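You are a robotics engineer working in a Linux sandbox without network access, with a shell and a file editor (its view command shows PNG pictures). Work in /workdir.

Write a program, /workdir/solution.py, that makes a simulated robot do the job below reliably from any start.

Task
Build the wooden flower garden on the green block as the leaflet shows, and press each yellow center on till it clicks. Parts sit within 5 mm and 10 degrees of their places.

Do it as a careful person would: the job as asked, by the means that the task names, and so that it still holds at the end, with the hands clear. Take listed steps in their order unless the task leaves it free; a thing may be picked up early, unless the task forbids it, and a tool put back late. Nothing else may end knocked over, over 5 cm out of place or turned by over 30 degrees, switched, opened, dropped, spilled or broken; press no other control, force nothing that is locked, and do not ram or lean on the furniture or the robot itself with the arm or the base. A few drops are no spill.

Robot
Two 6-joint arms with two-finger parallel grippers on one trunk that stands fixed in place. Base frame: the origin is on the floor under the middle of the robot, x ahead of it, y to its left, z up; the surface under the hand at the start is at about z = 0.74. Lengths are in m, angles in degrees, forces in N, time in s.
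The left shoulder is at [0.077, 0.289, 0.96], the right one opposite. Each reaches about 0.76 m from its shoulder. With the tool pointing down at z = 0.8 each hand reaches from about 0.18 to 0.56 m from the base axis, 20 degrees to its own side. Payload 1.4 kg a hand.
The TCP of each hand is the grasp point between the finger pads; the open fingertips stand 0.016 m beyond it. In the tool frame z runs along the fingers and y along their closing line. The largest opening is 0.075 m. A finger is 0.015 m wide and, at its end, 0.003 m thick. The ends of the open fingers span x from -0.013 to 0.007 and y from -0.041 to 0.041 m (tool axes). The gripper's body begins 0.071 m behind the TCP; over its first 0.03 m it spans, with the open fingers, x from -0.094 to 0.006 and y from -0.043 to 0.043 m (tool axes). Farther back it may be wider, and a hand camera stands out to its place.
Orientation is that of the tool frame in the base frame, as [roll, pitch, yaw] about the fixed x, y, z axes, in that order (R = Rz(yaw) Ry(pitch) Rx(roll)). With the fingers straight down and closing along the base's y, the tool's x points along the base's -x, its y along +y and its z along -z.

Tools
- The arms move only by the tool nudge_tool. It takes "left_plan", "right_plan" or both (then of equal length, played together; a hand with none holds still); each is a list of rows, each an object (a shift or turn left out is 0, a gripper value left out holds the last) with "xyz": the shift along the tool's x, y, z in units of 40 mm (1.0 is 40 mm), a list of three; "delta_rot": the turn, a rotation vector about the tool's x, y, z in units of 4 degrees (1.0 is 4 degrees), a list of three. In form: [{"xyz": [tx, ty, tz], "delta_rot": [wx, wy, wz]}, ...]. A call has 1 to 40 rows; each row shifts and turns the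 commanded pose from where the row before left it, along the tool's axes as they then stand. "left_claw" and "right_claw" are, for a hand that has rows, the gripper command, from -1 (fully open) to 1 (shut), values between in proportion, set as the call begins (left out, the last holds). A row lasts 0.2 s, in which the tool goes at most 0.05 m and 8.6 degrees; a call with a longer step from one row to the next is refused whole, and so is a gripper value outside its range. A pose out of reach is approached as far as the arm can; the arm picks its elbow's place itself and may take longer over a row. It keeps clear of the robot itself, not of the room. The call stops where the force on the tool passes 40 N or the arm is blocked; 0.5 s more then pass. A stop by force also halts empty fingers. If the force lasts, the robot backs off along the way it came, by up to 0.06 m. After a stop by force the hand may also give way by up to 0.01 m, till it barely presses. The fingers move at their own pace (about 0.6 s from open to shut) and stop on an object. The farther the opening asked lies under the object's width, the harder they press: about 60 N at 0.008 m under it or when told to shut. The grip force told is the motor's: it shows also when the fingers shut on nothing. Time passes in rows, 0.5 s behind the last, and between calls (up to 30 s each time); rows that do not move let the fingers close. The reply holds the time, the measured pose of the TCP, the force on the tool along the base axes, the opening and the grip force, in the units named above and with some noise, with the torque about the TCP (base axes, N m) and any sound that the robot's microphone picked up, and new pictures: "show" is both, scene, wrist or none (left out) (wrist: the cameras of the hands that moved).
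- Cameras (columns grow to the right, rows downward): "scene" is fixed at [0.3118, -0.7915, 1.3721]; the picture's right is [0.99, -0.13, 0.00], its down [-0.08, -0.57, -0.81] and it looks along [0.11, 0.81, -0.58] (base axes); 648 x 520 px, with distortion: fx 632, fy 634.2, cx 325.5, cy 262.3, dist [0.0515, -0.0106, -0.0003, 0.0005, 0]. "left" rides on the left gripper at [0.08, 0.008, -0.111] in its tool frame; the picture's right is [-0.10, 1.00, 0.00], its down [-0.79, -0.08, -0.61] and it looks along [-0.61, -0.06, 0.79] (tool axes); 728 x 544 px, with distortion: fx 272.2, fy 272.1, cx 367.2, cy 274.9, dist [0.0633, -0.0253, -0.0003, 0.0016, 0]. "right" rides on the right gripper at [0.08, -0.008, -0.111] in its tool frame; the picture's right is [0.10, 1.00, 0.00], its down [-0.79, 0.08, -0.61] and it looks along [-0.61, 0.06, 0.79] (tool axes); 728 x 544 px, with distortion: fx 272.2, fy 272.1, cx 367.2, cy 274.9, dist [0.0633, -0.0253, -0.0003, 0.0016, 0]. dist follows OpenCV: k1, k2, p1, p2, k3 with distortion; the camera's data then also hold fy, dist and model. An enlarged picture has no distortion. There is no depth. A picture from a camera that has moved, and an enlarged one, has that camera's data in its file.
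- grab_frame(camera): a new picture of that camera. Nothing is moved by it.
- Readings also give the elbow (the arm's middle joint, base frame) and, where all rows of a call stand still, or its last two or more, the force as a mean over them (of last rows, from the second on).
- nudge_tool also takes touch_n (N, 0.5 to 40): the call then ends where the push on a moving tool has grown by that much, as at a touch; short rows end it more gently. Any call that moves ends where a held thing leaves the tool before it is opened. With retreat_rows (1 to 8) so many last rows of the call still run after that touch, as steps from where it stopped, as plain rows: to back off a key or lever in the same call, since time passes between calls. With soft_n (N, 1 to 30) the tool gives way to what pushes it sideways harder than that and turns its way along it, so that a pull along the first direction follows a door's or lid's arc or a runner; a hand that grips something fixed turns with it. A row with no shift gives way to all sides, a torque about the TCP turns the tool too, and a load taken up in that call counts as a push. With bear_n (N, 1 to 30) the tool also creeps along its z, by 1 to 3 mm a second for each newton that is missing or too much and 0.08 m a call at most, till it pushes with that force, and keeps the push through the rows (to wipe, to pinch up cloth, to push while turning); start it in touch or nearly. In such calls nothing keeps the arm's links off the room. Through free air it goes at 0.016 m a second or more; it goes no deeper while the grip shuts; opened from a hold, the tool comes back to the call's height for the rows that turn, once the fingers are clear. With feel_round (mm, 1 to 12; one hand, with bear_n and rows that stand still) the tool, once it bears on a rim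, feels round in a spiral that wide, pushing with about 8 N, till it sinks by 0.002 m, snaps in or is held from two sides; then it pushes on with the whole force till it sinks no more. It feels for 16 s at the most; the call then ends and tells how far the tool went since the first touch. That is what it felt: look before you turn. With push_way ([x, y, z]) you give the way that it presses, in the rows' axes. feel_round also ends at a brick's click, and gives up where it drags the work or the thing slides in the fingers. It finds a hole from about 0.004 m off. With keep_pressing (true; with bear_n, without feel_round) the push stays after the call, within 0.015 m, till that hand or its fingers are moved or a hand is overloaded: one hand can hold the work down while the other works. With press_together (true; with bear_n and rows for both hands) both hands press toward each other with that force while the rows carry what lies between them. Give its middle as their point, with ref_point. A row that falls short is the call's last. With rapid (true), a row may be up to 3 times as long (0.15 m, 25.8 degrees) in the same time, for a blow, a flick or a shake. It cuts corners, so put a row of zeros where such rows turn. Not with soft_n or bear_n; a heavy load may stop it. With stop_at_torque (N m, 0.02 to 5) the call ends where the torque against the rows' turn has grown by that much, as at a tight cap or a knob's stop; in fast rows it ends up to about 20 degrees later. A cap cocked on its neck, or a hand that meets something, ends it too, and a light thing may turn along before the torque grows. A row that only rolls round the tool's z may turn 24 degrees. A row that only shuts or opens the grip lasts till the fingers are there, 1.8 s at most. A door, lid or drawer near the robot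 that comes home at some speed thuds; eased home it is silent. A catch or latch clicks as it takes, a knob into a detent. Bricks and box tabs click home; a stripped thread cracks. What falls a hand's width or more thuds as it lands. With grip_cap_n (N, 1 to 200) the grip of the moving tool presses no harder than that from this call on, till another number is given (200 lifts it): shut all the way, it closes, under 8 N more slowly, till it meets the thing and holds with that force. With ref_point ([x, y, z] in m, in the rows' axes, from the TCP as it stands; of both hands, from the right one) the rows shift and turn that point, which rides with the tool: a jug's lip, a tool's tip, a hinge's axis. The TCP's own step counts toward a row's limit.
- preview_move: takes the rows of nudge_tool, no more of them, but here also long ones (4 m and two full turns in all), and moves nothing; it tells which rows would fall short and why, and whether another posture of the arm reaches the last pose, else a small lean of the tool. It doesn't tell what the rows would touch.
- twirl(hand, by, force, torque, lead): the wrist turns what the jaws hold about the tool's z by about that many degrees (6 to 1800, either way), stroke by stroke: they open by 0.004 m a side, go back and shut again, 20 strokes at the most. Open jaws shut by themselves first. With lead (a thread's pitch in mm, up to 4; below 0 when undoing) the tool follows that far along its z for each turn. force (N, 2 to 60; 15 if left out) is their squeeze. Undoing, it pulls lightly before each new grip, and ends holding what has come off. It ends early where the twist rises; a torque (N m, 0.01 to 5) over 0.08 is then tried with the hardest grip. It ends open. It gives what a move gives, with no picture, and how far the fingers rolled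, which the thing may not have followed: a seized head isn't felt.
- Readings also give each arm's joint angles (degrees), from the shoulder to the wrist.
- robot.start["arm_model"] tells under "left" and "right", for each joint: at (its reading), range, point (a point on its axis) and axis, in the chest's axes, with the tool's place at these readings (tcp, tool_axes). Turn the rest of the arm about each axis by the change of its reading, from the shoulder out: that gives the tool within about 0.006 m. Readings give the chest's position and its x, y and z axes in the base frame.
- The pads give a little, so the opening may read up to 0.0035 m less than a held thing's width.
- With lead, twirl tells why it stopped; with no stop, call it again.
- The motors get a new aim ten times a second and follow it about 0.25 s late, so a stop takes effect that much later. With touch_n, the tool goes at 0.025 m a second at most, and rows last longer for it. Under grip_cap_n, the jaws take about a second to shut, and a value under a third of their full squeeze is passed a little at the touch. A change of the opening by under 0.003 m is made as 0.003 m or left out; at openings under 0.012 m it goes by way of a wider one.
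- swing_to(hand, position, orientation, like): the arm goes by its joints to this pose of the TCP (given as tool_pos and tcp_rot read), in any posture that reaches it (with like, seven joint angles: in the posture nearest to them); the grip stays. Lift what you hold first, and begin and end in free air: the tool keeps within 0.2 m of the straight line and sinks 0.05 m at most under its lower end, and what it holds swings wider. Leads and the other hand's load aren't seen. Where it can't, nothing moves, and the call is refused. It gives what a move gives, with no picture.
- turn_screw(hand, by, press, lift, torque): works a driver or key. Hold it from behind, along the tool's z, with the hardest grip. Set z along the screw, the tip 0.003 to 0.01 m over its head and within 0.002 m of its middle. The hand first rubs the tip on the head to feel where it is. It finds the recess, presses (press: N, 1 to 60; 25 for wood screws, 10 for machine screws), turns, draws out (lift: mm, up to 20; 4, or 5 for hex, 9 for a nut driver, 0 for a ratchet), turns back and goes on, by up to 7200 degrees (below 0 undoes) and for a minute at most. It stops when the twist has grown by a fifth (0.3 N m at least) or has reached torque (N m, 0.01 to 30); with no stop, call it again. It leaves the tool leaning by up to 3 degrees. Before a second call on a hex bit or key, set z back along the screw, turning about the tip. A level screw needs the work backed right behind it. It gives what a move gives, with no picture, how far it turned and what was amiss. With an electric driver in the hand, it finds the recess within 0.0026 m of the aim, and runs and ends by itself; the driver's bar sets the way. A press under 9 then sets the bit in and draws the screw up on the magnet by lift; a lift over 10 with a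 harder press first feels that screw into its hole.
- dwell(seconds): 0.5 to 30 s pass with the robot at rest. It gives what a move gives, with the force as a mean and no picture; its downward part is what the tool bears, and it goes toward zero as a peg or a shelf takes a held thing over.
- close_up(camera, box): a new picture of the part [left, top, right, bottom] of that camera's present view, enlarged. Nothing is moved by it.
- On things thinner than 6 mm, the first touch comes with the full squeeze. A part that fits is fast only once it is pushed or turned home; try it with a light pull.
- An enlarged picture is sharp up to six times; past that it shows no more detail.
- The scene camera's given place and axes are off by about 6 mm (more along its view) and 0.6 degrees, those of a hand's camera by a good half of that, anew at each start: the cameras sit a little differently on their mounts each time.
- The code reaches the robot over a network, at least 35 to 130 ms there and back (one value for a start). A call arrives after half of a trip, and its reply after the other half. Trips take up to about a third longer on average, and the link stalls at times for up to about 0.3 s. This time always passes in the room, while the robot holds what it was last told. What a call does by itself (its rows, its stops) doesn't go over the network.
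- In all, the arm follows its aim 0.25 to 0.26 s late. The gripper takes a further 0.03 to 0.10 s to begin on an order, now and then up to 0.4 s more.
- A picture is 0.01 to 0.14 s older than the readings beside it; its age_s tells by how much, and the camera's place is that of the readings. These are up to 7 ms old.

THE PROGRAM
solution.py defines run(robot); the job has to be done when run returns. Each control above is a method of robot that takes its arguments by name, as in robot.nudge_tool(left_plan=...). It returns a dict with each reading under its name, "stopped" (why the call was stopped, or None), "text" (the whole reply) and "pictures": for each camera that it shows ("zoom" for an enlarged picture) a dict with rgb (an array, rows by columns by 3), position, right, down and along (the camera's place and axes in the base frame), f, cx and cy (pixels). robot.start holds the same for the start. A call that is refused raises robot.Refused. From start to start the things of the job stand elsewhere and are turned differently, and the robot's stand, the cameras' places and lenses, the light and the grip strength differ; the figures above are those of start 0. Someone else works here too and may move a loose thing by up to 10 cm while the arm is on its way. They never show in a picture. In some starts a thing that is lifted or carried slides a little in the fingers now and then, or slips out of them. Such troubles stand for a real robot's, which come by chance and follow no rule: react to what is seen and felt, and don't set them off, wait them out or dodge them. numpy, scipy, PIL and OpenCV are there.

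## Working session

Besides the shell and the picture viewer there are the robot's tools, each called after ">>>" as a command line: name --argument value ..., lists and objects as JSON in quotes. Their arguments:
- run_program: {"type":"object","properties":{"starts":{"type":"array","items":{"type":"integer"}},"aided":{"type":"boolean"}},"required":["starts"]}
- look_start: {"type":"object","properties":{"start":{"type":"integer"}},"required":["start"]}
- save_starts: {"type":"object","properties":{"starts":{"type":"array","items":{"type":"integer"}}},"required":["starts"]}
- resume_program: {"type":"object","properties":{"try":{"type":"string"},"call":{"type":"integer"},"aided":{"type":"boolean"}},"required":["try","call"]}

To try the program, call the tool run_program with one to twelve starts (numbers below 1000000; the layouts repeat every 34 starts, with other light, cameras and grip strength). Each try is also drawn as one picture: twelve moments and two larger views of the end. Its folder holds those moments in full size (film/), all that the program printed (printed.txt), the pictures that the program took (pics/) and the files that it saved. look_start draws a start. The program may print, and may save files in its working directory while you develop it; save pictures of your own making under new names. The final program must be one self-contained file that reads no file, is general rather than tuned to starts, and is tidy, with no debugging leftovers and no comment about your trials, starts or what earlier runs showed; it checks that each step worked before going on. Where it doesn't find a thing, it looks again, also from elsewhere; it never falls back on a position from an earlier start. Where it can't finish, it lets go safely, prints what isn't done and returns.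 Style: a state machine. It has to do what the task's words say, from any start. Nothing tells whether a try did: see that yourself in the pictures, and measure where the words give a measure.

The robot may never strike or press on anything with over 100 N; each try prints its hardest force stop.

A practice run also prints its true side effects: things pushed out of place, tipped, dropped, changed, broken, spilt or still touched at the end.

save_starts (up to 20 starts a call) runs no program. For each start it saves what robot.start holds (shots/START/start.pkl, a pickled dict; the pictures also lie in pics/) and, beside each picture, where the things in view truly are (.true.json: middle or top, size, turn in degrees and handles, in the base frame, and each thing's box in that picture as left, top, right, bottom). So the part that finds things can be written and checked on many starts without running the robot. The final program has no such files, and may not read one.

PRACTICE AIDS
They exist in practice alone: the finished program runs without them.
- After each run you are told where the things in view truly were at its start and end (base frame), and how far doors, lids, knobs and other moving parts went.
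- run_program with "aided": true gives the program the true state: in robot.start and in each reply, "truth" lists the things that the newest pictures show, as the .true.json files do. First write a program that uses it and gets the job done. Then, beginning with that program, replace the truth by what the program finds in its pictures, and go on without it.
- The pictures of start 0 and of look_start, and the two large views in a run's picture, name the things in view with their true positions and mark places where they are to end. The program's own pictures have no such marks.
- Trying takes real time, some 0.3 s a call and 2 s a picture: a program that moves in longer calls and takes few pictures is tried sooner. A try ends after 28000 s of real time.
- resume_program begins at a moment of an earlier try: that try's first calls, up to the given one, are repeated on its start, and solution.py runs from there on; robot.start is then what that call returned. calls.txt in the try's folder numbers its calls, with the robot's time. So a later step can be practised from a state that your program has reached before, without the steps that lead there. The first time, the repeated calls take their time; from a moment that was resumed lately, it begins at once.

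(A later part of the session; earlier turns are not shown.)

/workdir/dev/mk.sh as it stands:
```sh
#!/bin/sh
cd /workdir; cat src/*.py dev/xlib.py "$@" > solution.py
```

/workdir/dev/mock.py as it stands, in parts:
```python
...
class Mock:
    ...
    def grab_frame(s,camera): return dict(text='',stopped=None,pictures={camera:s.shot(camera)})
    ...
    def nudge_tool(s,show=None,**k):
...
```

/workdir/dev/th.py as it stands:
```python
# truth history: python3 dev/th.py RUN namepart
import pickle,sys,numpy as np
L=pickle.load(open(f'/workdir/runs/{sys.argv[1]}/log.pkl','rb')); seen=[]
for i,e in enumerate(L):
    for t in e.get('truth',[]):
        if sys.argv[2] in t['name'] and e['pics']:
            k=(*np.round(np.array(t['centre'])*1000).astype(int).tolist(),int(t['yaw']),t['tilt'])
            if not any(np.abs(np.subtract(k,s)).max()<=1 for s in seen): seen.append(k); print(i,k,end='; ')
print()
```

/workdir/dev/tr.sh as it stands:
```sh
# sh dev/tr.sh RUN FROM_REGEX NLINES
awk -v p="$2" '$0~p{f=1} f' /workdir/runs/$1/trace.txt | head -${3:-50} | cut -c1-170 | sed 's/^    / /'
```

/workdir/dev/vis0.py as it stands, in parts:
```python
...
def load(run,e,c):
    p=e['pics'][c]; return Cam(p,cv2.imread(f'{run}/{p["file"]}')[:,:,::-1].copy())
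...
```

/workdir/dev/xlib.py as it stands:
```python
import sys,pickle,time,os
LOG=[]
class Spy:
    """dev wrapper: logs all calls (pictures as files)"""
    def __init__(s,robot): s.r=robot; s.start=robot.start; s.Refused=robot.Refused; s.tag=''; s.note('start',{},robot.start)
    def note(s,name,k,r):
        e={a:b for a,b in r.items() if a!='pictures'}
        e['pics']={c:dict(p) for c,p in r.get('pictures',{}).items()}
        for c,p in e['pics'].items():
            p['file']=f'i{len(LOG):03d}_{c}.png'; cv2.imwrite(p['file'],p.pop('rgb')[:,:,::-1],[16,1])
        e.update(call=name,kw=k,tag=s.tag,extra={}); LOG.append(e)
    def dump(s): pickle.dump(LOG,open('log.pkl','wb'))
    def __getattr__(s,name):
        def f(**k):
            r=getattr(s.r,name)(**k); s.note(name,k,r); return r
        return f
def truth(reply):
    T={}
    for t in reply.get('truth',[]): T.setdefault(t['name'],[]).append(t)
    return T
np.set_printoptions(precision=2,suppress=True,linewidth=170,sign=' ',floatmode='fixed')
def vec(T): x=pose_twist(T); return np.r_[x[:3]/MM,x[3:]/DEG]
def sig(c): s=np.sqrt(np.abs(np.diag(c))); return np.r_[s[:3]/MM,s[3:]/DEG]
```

>>> run_program --starts '[0,2,5,9]' --aided true

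```text
start 0: the program ran to its end; ended at 615 s after 365 calls; force stops 0; side effects: none; picture: runs/015_start0/film.png
truly, at the start (base frame, m): lawn block middle [0.384, -0.113, 0.753], turned -87.0 degrees; short stem middle [0.4, -0.345, 0.797], turned -149.0 degrees; leaf pair middle [0.567, 0.13, 0.744], turned 92.0 degrees; pink blossom middle [0.516, 0.21, 0.744], turned -164.0 degrees; long stem middle [0.443, -0.319, 0.83], turned -149.0 degrees; leaf pair middle [0.378, 0.168, 0.744], turned 109.0 degrees; purple blossom middle [0.292, 0.086, 0.744], turned -86.0 degrees; middling stem middle [0.358, -0.371, 0.812], turned -149.0 degrees; leaf pair middle [0.558, -0.055, 0.744], turned 23.0 degrees; red blossom middle [0.527, -0.13, 0.744], turned 14.0 degrees; picket fence middle [0.356, -0.321, 0.776], turned -149.0 degrees; wooden toadstool middle [0.552, -0.23, 0.766], turned -2.0 degrees; flower center middle [0.268, -0.034, 0.748], turned 86.0 degrees; flower center middle [0.497, -0.029, 0.748], turned 60.0 degrees; flower center middle [0.324, 0.145, 0.748], turned 16.0 degrees; stem block middle [0.367, -0.34, 0.752], turned -149.0 degrees
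truly, at the end (base frame, m): lawn block middle [0.384, -0.113, 0.753], turned -87.0 degrees; short stem middle [0.408, -0.036, 0.799], turned -121.0 degrees; leaf pair middle [0.416, -0.186, 0.825], turned 93.0 degrees; pink blossom middle [0.408, -0.037, 0.837], turned 153.0 degrees; long stem middle [0.412, -0.111, 0.832], turned -116.0 degrees; leaf pair middle [0.408, -0.037, 0.795], turned 94.0 degrees; purple blossom middle [0.292, 0.086, 0.744], turned -86.0 degrees; middling stem middle [0.416, -0.186, 0.814], turned -133.0 degrees; leaf pair middle [0.412, -0.111, 0.86], turned 93.0 degrees; red blossom middle [0.527, -0.13, 0.744], turned 14.0 degrees; picket fence middle [0.346, -0.079, 0.778], turned -87.0 degrees; wooden toadstool middle [0.357, -0.19, 0.774], turned -22.0 degrees; flower center middle [0.268, -0.034, 0.748], turned 86.0 degrees; flower center middle [0.497, -0.029, 0.748], turned 60.0 degrees; flower center middle [0.324, 0.145, 0.748], turned 16.0 degrees; stem block middle [0.367, -0.34, 0.752], turned -149.0 degrees
setback: the red blossom is no longer there
setback: the red blossom is no longer there
setback: the red blossom is no longer there
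setback: the red blossom is no longer there
not done: red blossom None
not done: purple blossom None
not done: center None
not done: center None
not done: center None

start 2: the program ran to its end; ended at 691 s after 445 calls; force stops 0; side effects: garden eye2 is still touched; picture: runs/015_start2/film.png
truly, at the start (base frame, m): lawn block middle [0.339, -0.107, 0.753], turned 78.0 degrees; short stem middle [0.349, -0.348, 0.797], turned 167.0 degrees; leaf pair middle [0.272, 0.177, 0.744], turned -33.0 degrees; pink blossom middle [0.333, 0.095, 0.744], turned 175.0 degrees; long stem middle [0.398, -0.359, 0.83], turned 167.0 degrees; leaf pair middle [0.469, 0.035, 0.744], turned -5.0 degrees; purple blossom middle [0.508, 0.139, 0.744], turned -9.0 degrees; middling stem middle [0.3, -0.337, 0.812], turned 167.0 degrees; leaf pair middle [0.572, -0.25, 0.744], turned -111.0 degrees; red blossom middle [0.477, -0.125, 0.744], turned 140.0 degrees; picket fence middle [0.334, -0.3, 0.776], turned 167.0 degrees; wooden toadstool middle [0.475, -0.267, 0.766], turned -6.0 degrees; flower center middle [0.393, 0.047, 0.748], turned 43.0 degrees; flower center middle [0.272, 0.261, 0.748], turned -152.0 degrees; flower center middle [0.496, -0.029, 0.748], turned 4.0 degrees; stem block middle [0.329, -0.321, 0.752], turned 167.0 degrees
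truly, at the end (base frame, m): lawn block middle [0.339, -0.107, 0.753], turned 78.0 degrees; short stem middle [0.297, -0.174, 0.799], turned -178.0 degrees; leaf pair middle [0.297, -0.175, 0.795], turned -104.0 degrees; pink blossom middle [0.298, -0.175, 0.837], turned -163.0 degrees; long stem middle [0.312, -0.101, 0.832], turned -146.0 degrees; leaf pair middle [0.327, -0.027, 0.825], turned 78.0 degrees; purple blossom middle [0.312, -0.101, 0.902], turned -102.0 degrees; middling stem middle [0.327, -0.027, 0.814], turned -132.0 degrees; leaf pair middle [0.312, -0.101, 0.86], turned -102.0 degrees; red blossom middle [0.327, -0.027, 0.867], turned 78.0 degrees; picket fence middle [0.366, -0.148, 0.778], turned -102.0 degrees; wooden toadstool middle [0.385, -0.039, 0.774], turned 32.0 degrees; flower center middle [0.393, 0.047, 0.748], turned 43.0 degrees; flower center middle [0.299, -0.175, 0.851], turned 69.0 degrees; stem block middle [0.329, -0.32, 0.752], turned 167.0 degrees; leaflet middle [0.686, 0.012, 0.873], turned -87.0 degrees
setback: the hand ran into something
setback: the hand ran into something
setback: the hand ran into something
setback: the hand ran into something
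setback: the hand ran into something
setback: the hand ran into something
setback: the hand ran into something
setback: the hand ran into something
setback: the hand ran into something
setback: the hand ran into something
setback: the hand ran into something
setback: the hand ran into something
setback: the hand ran into something
setback: the hand ran into something
setback: the hand ran into something
setback: the hand ran into something
setback: the hand ran into something
setback: the hand ran into something
setback: the hand ran into something
setback: the hand ran into something
setback: the hand ran into something
setback: the hand ran into something
setback: the hand ran into something
setback: the hand ran into something
setback: the hand ran into something
setback: the hand ran into something
setback: the hand ran into something
setback: the hand ran into something
setback: the hand ran into something
setback: the hand ran into something
setback: the hand ran into something
setback: the hand ran into something
setback: the hand ran into something
setback: the hand ran into something
setback: the hand ran into something
setback: the hand ran into something
setback: the hand ran into something
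setback: the hand ran into something
setback: the hand ran into something

start 5: the program ran to its end; ended at 321 s after 218 calls; force stops 0; side effects: garden fence is still touched; picture: runs/015_start5/film.png
truly, at the start (base frame, m): lawn block middle [0.421, -0.092, 0.753], turned -85.0 degrees; short stem middle [0.475, -0.297, 0.797], turned 180.0 degrees; leaf pair middle [0.532, 0.308, 0.744], turned -27.0 degrees; pink blossom middle [0.645, 0.132, 0.744], turned -24.0 degrees; long stem middle [0.525, -0.297, 0.83], turned 180.0 degrees; leaf pair middle [0.559, 0.127, 0.744], turned -102.0 degrees; purple blossom middle [0.31, 0.213, 0.744], turned 138.0 degrees; middling stem middle [0.425, -0.297, 0.812], turned 180.0 degrees; leaf pair middle [0.609, -0.066, 0.744], turned -156.0 degrees; red blossom middle [0.638, -0.219, 0.744], turned -57.0 degrees; picket fence middle [0.45, -0.253, 0.776], turned 180.0 degrees; wooden toadstool middle [0.558, -0.352, 0.766], turned -116.0 degrees; flower center middle [0.466, 0.123, 0.748], turned -57.0 degrees; flower center middle [0.403, 0.256, 0.748], turned 135.0 degrees; flower center middle [0.529, -0.03, 0.748], turned -151.0 degrees; new pad middle [0.37, 0.49, 0.744], turned 180.0 degrees
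truly, at the end (base frame, m): lawn block middle [0.419, -0.092, 0.753], turned -84.0 degrees; short stem middle [0.475, -0.297, 0.797], turned -180.0 degrees; leaf pair middle [0.532, 0.308, 0.744], turned -27.0 degrees; pink blossom middle [0.645, 0.132, 0.744], turned -24.0 degrees; long stem middle [0.525, -0.296, 0.83], turned -180.0 degrees; leaf pair middle [0.559, 0.127, 0.744], turned -102.0 degrees; purple blossom middle [0.31, 0.213, 0.744], turned 138.0 degrees; middling stem middle [0.425, -0.297, 0.812], turned -180.0 degrees; leaf pair middle [0.609, -0.066, 0.744], turned -156.0 degrees; red blossom middle [0.638, -0.219, 0.744], turned -57.0 degrees; picket fence middle [0.247, -0.383, 1.019], turned 176.0 degrees; wooden toadstool middle [0.558, -0.352, 0.766], turned -116.0 degrees; flower center middle [0.466, 0.123, 0.748], turned -57.0 degrees; flower center middle [0.403, 0.256, 0.748], turned 135.0 degrees; flower center middle [0.529, -0.03, 0.748], turned -151.0 degrees; worn pad middle [0.35, 0.395, 0.744], turned 180.0 degrees
setback: the fence cannot be put on as it is held
not done: fence None
not done: toadstool None
not done: long stem None
not done: middling stem None
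not done: short stem None
not done: leaf None
not done: leaf None
not done: leaf None
not done: pink blossom None
not done: red blossom None
not done: purple blossom None
not done: center None
not done: center None
not done: center None

start 9: the program ran to its end; ended at 510 s after 149 calls; force stops 0; side effects: none; picture: runs/015_start9/film.png
truly, at the start (base frame, m): lawn block middle [0.33, -0.175, 0.753], turned -87.0 degrees; short stem middle [0.396, -0.422, 0.797], turned 180.0 degrees; leaf pair middle [0.414, 0.072, 0.744], turned -175.0 degrees; pink blossom middle [0.525, 0.181, 0.744], turned -134.0 degrees; long stem middle [0.446, -0.422, 0.83], turned 180.0 degrees; leaf pair middle [0.205, 0.123, 0.744], turned -154.0 degrees; purple blossom middle [0.581, 0.018, 0.744], turned -82.0 degrees; middling stem middle [0.346, -0.421, 0.812], turned 180.0 degrees; leaf pair middle [0.514, -0.173, 0.744], turned 77.0 degrees; red blossom middle [0.4, -0.002, 0.744], turned 24.0 degrees; picket fence middle [0.372, -0.378, 0.776], turned 180.0 degrees; wooden toadstool middle [0.445, -0.296, 0.766], turned 60.0 degrees; flower center middle [0.229, -0.109, 0.748], turned 23.0 degrees; flower center middle [0.274, 0.036, 0.748], turned -43.0 degrees; flower center middle [0.515, -0.069, 0.748], turned 86.0 degrees; stem block middle [0.371, -0.4, 0.752], turned 180.0 degrees
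truly, at the end (base frame, m): lawn block middle [0.33, -0.175, 0.753], turned -87.0 degrees; short stem middle [0.396, -0.422, 0.797], turned 180.0 degrees; leaf pair middle [0.414, 0.072, 0.744], turned -175.0 degrees; pink blossom middle [0.525, 0.181, 0.744], turned -134.0 degrees; long stem middle [0.446, -0.422, 0.83], turned 180.0 degrees; leaf pair middle [0.205, 0.123, 0.744], turned -154.0 degrees; purple blossom middle [0.581, 0.018, 0.744], turned -82.0 degrees; middling stem middle [0.346, -0.422, 0.812], turned 180.0 degrees; leaf pair middle [0.514, -0.173, 0.744], turned 77.0 degrees; red blossom middle [0.4, -0.002, 0.744], turned 24.0 degrees; picket fence middle [0.292, -0.142, 0.778], turned -86.0 degrees; wooden toadstool middle [0.519, -0.302, 0.752], turned 77.0 degrees; flower center middle [0.229, -0.109, 0.748], turned 23.0 degrees; flower center middle [0.274, 0.036, 0.748], turned -43.0 degrees; flower center middle [0.515, -0.069, 0.748], turned 86.0 degrees; new pad middle [0.27, 0.39, 0.744], turned 180.0 degrees
setback: the toadstool is no longer there
not done: toadstool None
not done: long stem None
not done: middling stem None
not done: short stem None
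not done: leaf None
not done: leaf None
not done: leaf None
not done: pink blossom None
not done: red blossom None
not done: purple blossom None
not done: center None
not done: center None
not done: center None
```

```bash
cd /workdir; for s in 0 2 5 9; do python3 dev/sm.py 015_start$s | sed -E 's/( <RECOVER @[0-9]+ the hand ran into something>){3,}/ <RAN INTO x many>/' | cut -c1-420; done
```

```text
@10 fence R 15 x15 c2.4: !fenc#15(.36) S@18 (0.5,0.6 t0)>19X S@34 (-0.0,0.5 t0)>1 !fenc#49(.46) {?} I@49 {-0/0}
@51 toadstool R 22 x-4 c1.8: S@58 (-0.2,-0.0 t0)>-1 {0/0}
@75 long stem R 15 x-3 c0.5: S@82 (-0.1,-0.5 t0)>17X S@92 (0.4,0.2 t0)>-1 {0/0}
@111 middling stem R 15 x-3 c0.4: S@118 (0.7,0.4 t0)>18X S@136 (0.2,-0.5 t0)>17X S@152 (0.2,0.0 t0)>0 {1/0}
@169 short stem R 15 x-3 c0.4: S@176 (-0.4,0.3 t0)>0 {1/0}
@191 leaf L 22 c2.0: S@199 (-0.3,-0.2 t0)>-1 {1/0 0/-1}
@223 leaf L 29 c6.0 RELAY: <SET_DOWN @232>
@235 leaf R 15 c1.4: S@245 (0.5,0.3 t0)>-1 {0/0 -0/-1}
@265 leaf L 41 c5.8: S@273X S@279 (-0.7,-0.6 t0)>0 {1/-1 -0/-0}
@307 pink blossom L 29 c1.3: S@316 (-0.2,0.5 t0)>0 {0/0 0/0 0/0}
@333 red blossom R 15 c2.5: !red#338(.59) <RECOVER @338 the red blossom is no longer there> <SEARCH @339>
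@341 red blossom R 15 c2.3: !red#345(.60) <RECOVER @345 the red blossom is no longer there> <SEARCH @346>
@348 red blossom R 15 c2.5: !red#352(.57) <RECOVER @352 the red blossom is no longer there> <SEARCH @353>
@355 red blossom R 15 c2.4: !red#361(.59) <RECOVER @361 the red blossom is no longer there> <SEARCH @362> <FINISH @364 t613>

@10 fence R 15 x15 c3.2: !fenc#15(.45) S@18 (-0.1,0.1 t0)>-0 {-0/-0}
@35 toadstool R 8 x-1 c1.0: S@42 (-0.3,-0.4 t0)>1 !toad#61(.61) {?} I@61 {1/-0}
@63 long stem R 15 x-3 c0.3: S@70 (0.4,0.3 t0)>-0 {1/0}
@87 middling stem R 8 x-1 c0.7: S@96 (0.4,0.4 t0)>0 {0/0}
@111 short stem R 0 x0 c0.5: S@118 (-0.2,-0.2 t0)>0 {0/2}
@131 leaf R 15 c2.4: S@138 (-0.1,0.7 t0)>0 {1/0 1/-1}
@160 leaf L 15 c1.8: S@174 (-0.5,-0.1 t0)>0 {0/0 0/-1}
@190 leaf R 29 c2.4: S@198X S@204 (-0.3,0.2 t1)>0 {1/0 0/-0}
@226 pink blossom L 22 c1.6: S@234 (-0.7,-0.2 t0)>18X S@248 (0.7,-0.3 t0)>16X S@264 (-0.2,-0.7 t0)>1 {1/1 -2/-1 0/1}
@283 red blossom R 8 c1.9: S@291 (-0.3,0.6 t0)>-0 {0/0 2/-1 -0/0}
@314 purple blossom L 22 c1.7: S@328 (0.1,0.1 t0)>0 {0/0 -1/-0 0/0}
@343 center L 41 x-7 c10.8: S@350X S@357 (-0.0,-0.3 t0)>8X S@367 !shor#368(.43) (0.2,0.3 t0)>9X S@377 (-0.0,0.1 t0)>8X S@393 (0.0,-0.4 t2)>4 STOP9N(4,1)X <RAN INTO x many>

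@10 fence R 15 x15 c2.2: S@18 (0.2,-0.6 t0)>5X S@40 (0.1,-0.4 t0)>4X S@52 (-0.3,-0.0 t0)>21X S@64 (-0.2,-0.8 t0)>4X S@86 (0.7,-0.9 t0)>3X S@110 (-0.1,-0.3 t0)>4X S@122 (0.2,-0.8 t0)>4X S@142 (-0.0,0.0 t0)>4X S@152 (0.1,0.2 t0)>4X S@168 (0.1,-0.1 t0)>5X S@180 (-0.2,0.6 t0)>22X S@196 (-0.1,-1.0 t0)>4X <RECOVER @217 the fence cannot be put on as it is held> <FINISH @217 t317>

@10 fence R 15 x15 c2.9: S@18 (-0.1,-0.5 t0)>0 {0/1}
@31 toadstool R 0 x0 c1.3: !toad#35(.02) <RECOVER @35 the toadstool is no longer there> <SEARCH @36> <SEARCH @52> <SEARCH @68> <SEARCH @84> <SEARCH @100> <SEARCH @116> <SEARCH @132> <FINISH @148 t507>
```

```bash
cd /workdir && export OMP_NUM_THREADS=1 && rm -f dev/t1.png && sh dev/tr.sh 015_start2 'PRESS @' 16 | cut -c1-260; sh dev/tr.sh 015_start5 'ENTER @' 6;  sh dev/tr.sh 015_start9 'APPROACH @31' 12; python3 dev/th.py 015_start9 toad; python3 dev/th.py 015_start5 fence | cut -c1-500; python3 dev/fv.py -w 480 015_start0:338 015_start0:15 015_start9:32 015_start9:35 015_start5:19 015_start5:41
```

```text
PRESS @399 t652
 @400 t654 off [2.7 3.3 0.2] F [0.6 1.7 3.7] op 17.0 sq 57  
 @401 t656 off [2.7 0.8 -2.6] F [0.4 -1.0 7.7] op 17.0 sq 57  
 @402 t657 off [3.9 0.6 -2.5] F [0.3 -0.9 9.1] op 17.0 sq 57 STOP 
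 @403 t658 off [3.0 2.1 -2.8] F [-0.3 2.3 7.7] op 17.0 sq 57  
 @404 t660 off [3.0 2.1 -2.8] F [-0.6 2.3 7.7] op 17.0 sq 57  
 @405 t660 off [3.0 2.1 -2.8] F [0.1 2.6 9.1] op 17.0 sq 57  
BACK_OUT @405 t660
 @406 t661 off [1.8 1.4 -3.4] F [-0.2 -1.2 9.0] op 17.0 sq 58 STOP 
RECOVER @406 t661 the hand ran into something
 @407 t662 off [2.0 1.4 -3.7] F [-0.1 0.5 8.7] op 17.0 sq 57 STOP 
RECOVER @407 t662 the hand ran into something
 @408 t663 off [2.0 1.4 -3.7] F [0.6 1.1 9.5] op 17.0 sq 57 STOP 
RECOVER @408 t663 the hand ran into something
 @409 t664 off [2.0 1.4 -3.7] F [0.2 0.2 10.1] op 17.0 sq 57 STOP 
RECOVER @409 t664 the hand ran into something
ENTER @35 t80
 =off [0.2 -0.6 18.7] tilt 0.2
 @36 t81 off [0.4 -0.5 10.8] F [-0.5 -0.9 -0.3] op 5.0 sq 54  
 @37 t82 off [0.6 -0.4 5.1] F [0.5 0.1 2.2] op 5.0 sq 54  
 @38 t84 off [0.8 -0.7 4.9] F [-1.4 -1.5 5.7] op 5.0 sq 54  
BACK_OUT @38 t84
APPROACH @31 t79 toadstool right lean 0 x0 cost 1.3
 #32 fit lawn f272 sup 0.98 n102 d[0.3 -0.8 -0.0 -0.1 -0.1 0.0] s[0.11 0.07 0.30 0.13 0.12 0.04]
 #32 fit toadstool f272 sup 0.80 n28 d[-0.1 -0.0 -0.1 0.0 0.0 -3.3] s[0.23 0.19 0.27 0.17 0.18 4.99]
 #33 fit toadstool f1643 sup 0.75 n166 d[-0.0 -0.1 0.0 0.0 0.1 -3.0] s[0.12 0.10 0.23 0.14 0.11 1.55]
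GRIP @33 t85
 @34 t87 off [445.3 -290.2 822.9] F [-0.9 0.9 0.9] op 50.1 sq 0  
 @35 t89 off [442.1 -290.8 784.3] F [-0.8 0.7 1.5] op 50.1 sq 0  
 #35 FAIL toadstool f272 sup 0.02 n1 d[0.0 -0.0 0.0 -0.0 -0.0 -0.0] s[0.74 0.62 0.48 0.18 0.19 1.56]
RECOVER @35 t89 the toadstool is no longer there
 #36 fit lawn f272 sup 0.85 n93 d[-0.5 -0.4 0.2 -0.1 0.1 0.0] s[0.11 0.08 0.31 0.13 0.13 0.05]
 #36 FAIL toadstool f272 sup 0.41 n14 d[9.6 3.3 0.0 0.0 0.0 1.1] s[1.13 0.77 0.38 0.18 0.18 23.28]
CHOOSE @36 t91
0 (445, -296, 766, 60, 0); 35 (519, -302, 752, 77, 73); 
0 (450, -253, 776, 180, 0); 18 (368, -65, 807, -84, 0); 24 (383, -60, 797, -85, 1); 40 (368, -60, 808, -85, 0); 52 (366, -65, 806, -85, 1); 58 (385, -55, 798, -85, 1); 64 (367, -63, 810, -85, 1); 86 (367, -62, 808, -84, 0); 92 (381, -60, 797, -85, 1); 116 (381, -60, 794, -84, 1); 122 (367, -62, 805, -84, 1); 128 (382, -58, 797, -84, 1); 152 (365, -60, 804, -85, 1); 168 (365, -60, 806, -84, 1); 180 (365, -63, 808, -85, 1); 196 (366, -60, 808, -85, 1); 
015_start0:338 red blossom sup 0.59 n58 [-0.37  0.38 -0.04  0.01  0.02  0.00]
015_start0:15 fence sup 0.36 n122 [ 0.04  0.01  0.01  0.00 -0.00 -0.01]
015_start9:32 lawn sup 0.98 n102 [ 0.27 -0.83 -0.02 -0.12 -0.10  0.05]
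015_start9:32 toadstool sup 0.80 n28 [-0.07 -0.03 -0.09  0.00  0.01 -3.26]
015_start9:35 toadstool sup 0.02 n1 [ 0.00 -0.00  0.00 -0.00 -0.00 -0.00]
015_start5:19 fence sup 0.80 n336 [-0.20 -0.47  2.64  0.12 -0.89  0.35]
015_start5:19 lawn sup 1.00 n328 [ 0.24  0.10  0.14 -0.07 -0.01  0.03]
015_start5:41 fence sup 0.85 n347 [ 0.78 -0.02 -2.39 -0.05 -0.26  0.09]
015_start5:41 lawn sup 1.00 n324 [ 0.17 -0.06  0.05  0.01 -0.04  0.03]
```

View /workdir/dev/t1.png

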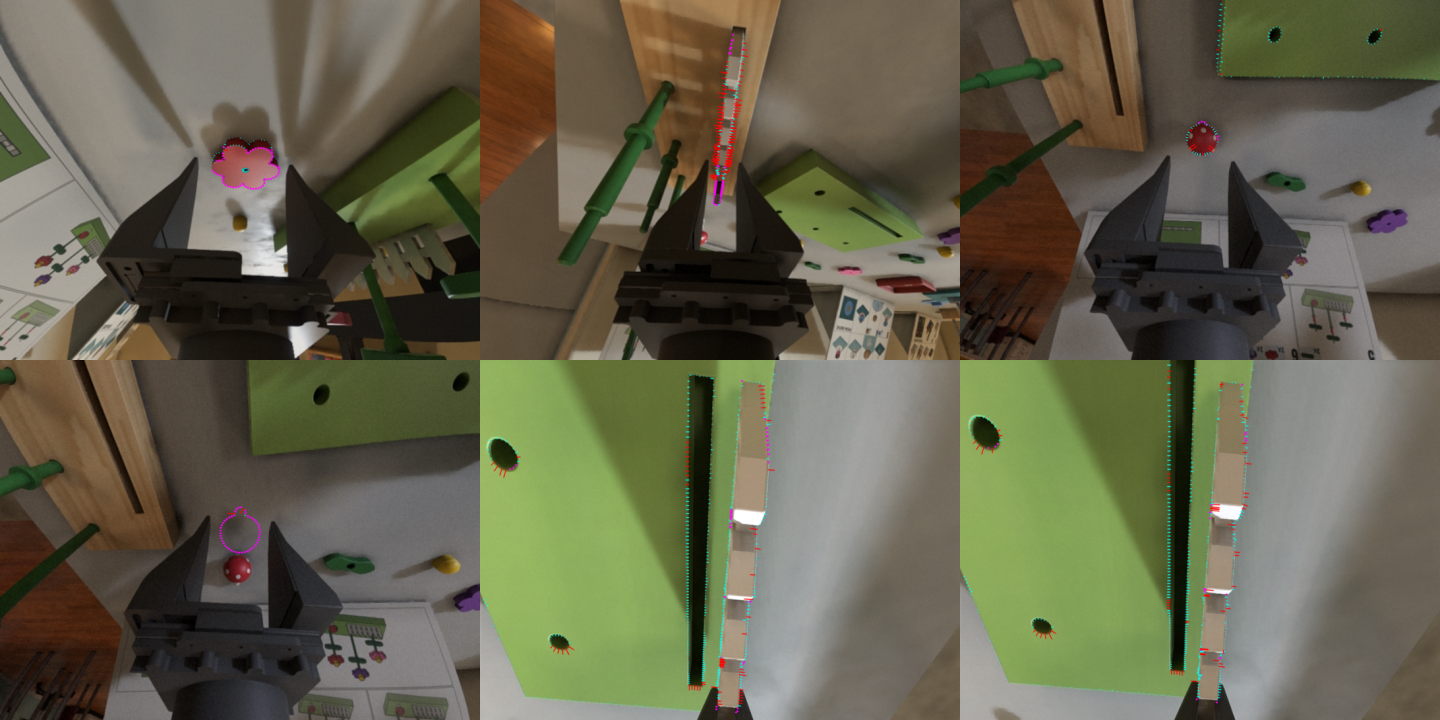

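```bash
cd /workdir && export OMP_NUM_THREADS=1 && python3 - <<'E'
import pickle
L=pickle.load(open('/workdir/runs/015_start2/log.pkl','rb'))
for n in (402,406,408): print(n,L[n]['stopped'],[l for l in L[n]['text'].split('\n') if not l.startswith(('left_','right','chest','time'))],L[n]['left_joint angles'],L[n]['left_tool_pos'],L[n]['left_tcp_rot'])
E
cat > dev/e7.py <<'E'
def run(robot):
    R=Spy(robot); hold=[{'xyz':[0,0,0]}]*3
    def show(tag):
        r=R.grab_frame(camera='right'); t=truth(r); d=R.dwell(seconds=.5)
        print(tag,d['right_tool_pos'],d['right_tcp_rot'],d['right_ft_force'],[(x['centre'],x['yaw'],x['tilt']) for x in t.get('picket fence',[])])
    show('stuck'); R.grab_frame(camera='scene')
    R.nudge_tool(right_plan=hold,right_claw=.7); show('open'); R.dump()
E
sh dev/mk.sh dev/e7.py; grep -n . runs/015_start5/calls.txt | sed -n '38,40p' | cut -c1-100
```

```text
402 None ["left hand out of reach, approached as far as the arm can: row 3 (row 3: the arm would meet the robot's body; short by 0.003 m and 1.0 degrees)", "left joints allow a turn about the tool's z of: [30.0, 0.0]"] [74.1, 59.2, 0.0, 44.1, 64.2, 127.2, 73.3] [0.2716, -0.1982, 0.8681] [-177.2, 38.9, -175.6]
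406 None ["left hand out of reach, approached as far as the arm can: row 1 (row 1: the arm would meet the robot's body; short by 0.006 m and 1.0 degrees)", "left joints allow a turn about the tool's z of: [30.0, 0.0]"] [74.1, 59.6, 0.0, 43.4, 64.1, 127.3, 73.3] [0.2726, -0.2006, 0.8685] [-176.7, 39.0, -175.3]
408 None ["left hand out of reach, approached as far as the arm can: row 1 (row 1: the arm would meet the robot's body; short by 0.004 m and 1.0 degrees)", "left joints allow a turn about the tool's z of: [30.0, 0.0]"] [74.1, 59.6, 0.0, 43.4, 64.2, 127.3, 73.3] [0.2721, -0.2006, 0.8682] [-176.8, 39.0, -175.4]
38:38 83.8 s nudge_tool
39:39 85.7 s nudge_tool
40:40 87.0 s nudge_tool
```

>>> resume_program --try "015_start5" --call 38 --aided true

```text
start 5: the program ran to its end; ended at 88 s after 6 calls; force stops 0; side effects: none; picture: runs/016_start5/film.png
truly, at the start (base frame, m): lawn block middle [0.421, -0.092, 0.753], turned -85.0 degrees; short stem middle [0.475, -0.297, 0.797], turned 180.0 degrees; leaf pair middle [0.532, 0.308, 0.744], turned -27.0 degrees; pink blossom middle [0.645, 0.132, 0.744], turned -24.0 degrees; long stem middle [0.525, -0.297, 0.83], turned 180.0 degrees; leaf pair middle [0.559, 0.127, 0.744], turned -102.0 degrees; purple blossom middle [0.31, 0.213, 0.744], turned 138.0 degrees; middling stem middle [0.425, -0.297, 0.812], turned 180.0 degrees; leaf pair middle [0.609, -0.066, 0.744], turned -156.0 degrees; red blossom middle [0.638, -0.219, 0.744], turned -57.0 degrees; picket fence middle [0.45, -0.253, 0.776], turned 180.0 degrees; wooden toadstool middle [0.558, -0.352, 0.766], turned -116.0 degrees; flower center middle [0.466, 0.123, 0.748], turned -57.0 degrees; flower center middle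 [0.403, 0.256, 0.748], turned 135.0 degrees; flower center middle [0.529, -0.03, 0.748], turned -151.0 degrees; new pad middle [0.37, 0.49, 0.744], turned 180.0 degrees
truly, at the end (base frame, m): lawn block middle [0.42, -0.092, 0.753], turned -84.0 degrees; short stem middle [0.475, -0.297, 0.797], turned -180.0 degrees; leaf pair middle [0.532, 0.308, 0.744], turned -27.0 degrees; pink blossom middle [0.645, 0.132, 0.744], turned -24.0 degrees; long stem middle [0.525, -0.296, 0.83], turned -180.0 degrees; leaf pair middle [0.559, 0.127, 0.744], turned -102.0 degrees; purple blossom middle [0.31, 0.213, 0.744], turned 138.0 degrees; middling stem middle [0.425, -0.297, 0.812], turned -180.0 degrees; leaf pair middle [0.609, -0.066, 0.744], turned -156.0 degrees; red blossom middle [0.638, -0.219, 0.744], turned -57.0 degrees; picket fence middle [0.382, -0.061, 0.778], turned -85.0 degrees; wooden toadstool middle [0.558, -0.352, 0.766], turned -116.0 degrees; flower center middle [0.466, 0.123, 0.748], turned -57.0 degrees; flower center middle [0.403, 0.256, 0.748], turned 135.0 degrees; flower center middle [0.529, -0.03, 0.748], turned -151.0 degrees; stem block middle [0.449, -0.275, 0.752], turned -180.0 degrees
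stuck [0.3837, -0.0481, 0.8042] [177.6, 11.9, -80.6] [-1.0, -1.7, 5.9] [([0.382, -0.061, 0.779], -85.0, 1)]
open [0.3829, -0.0483, 0.7982] [177.3, 11.8, -80.6] [0.7, 0.0, 1.5] [([0.382, -0.061, 0.778], -85.0, 0)]
```

```bash
cd /workdir; wc -l src/*.py dev/*.py; cat dev/mk.sh; ls runs | tail -30
```

```text
   163 src/a_geometry.py
   141 src/b_shapes.py
   226 src/c_vision.py
    59 src/d_belief.py
   133 src/e_arm.py
    96 src/f_things.py
   184 src/g_sight.py
   277 src/h_plan.py
   113 src/i_crew.py
   383 src/j_machine.py
    38 dev/cal7.py
    21 dev/det0.py
    29 dev/det1.py
    26 dev/devlib.py
    23 dev/e1.py
    28 dev/e2.py
    49 dev/e3.py
    32 dev/e4.py
    18 dev/e5.py
    14 dev/e6.py
     7 dev/e7.py
    32 dev/exp_base.py
    28 dev/fit7.py
    25 dev/fv.py
    15 dev/ho.py
    17 dev/hs1.py
    32 dev/kin.py
    32 dev/lay.py
    73 dev/mock.py
    22 dev/mont.py
    12 dev/ms.py
     2 dev/opt.py
    38 dev/pl1.py
     8 dev/pl2.py
    16 dev/pl3.py
    20 dev/sf.py
    33 dev/shapefit.py
    27 dev/sm.py
    23 dev/t.py
     9 dev/th.py
    14 dev/tile.py
    62 dev/trace.py
    26 dev/van.py
    38 dev/vis0.py
    15 dev/wz.py
     8 dev/x.py
    23 dev/xlib.py
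  2710 total
#!/bin/sh
cd /workdir; cat src/*.py dev/xlib.py "$@" > solution.py
008_start0
008_start9
009_start0
010_start0
010_start1
010_start10
010_start13
010_start16
010_start17
010_start20
010_start26
010_start33
010_start5
010_start7
010_start8
011_start0
011_start2
012_start0
012_start2
013_start0
013_start2
014_start0
014_start2
015_start0
015_start2
015_start5
015_start9
016_start5
mock0
mock18
```

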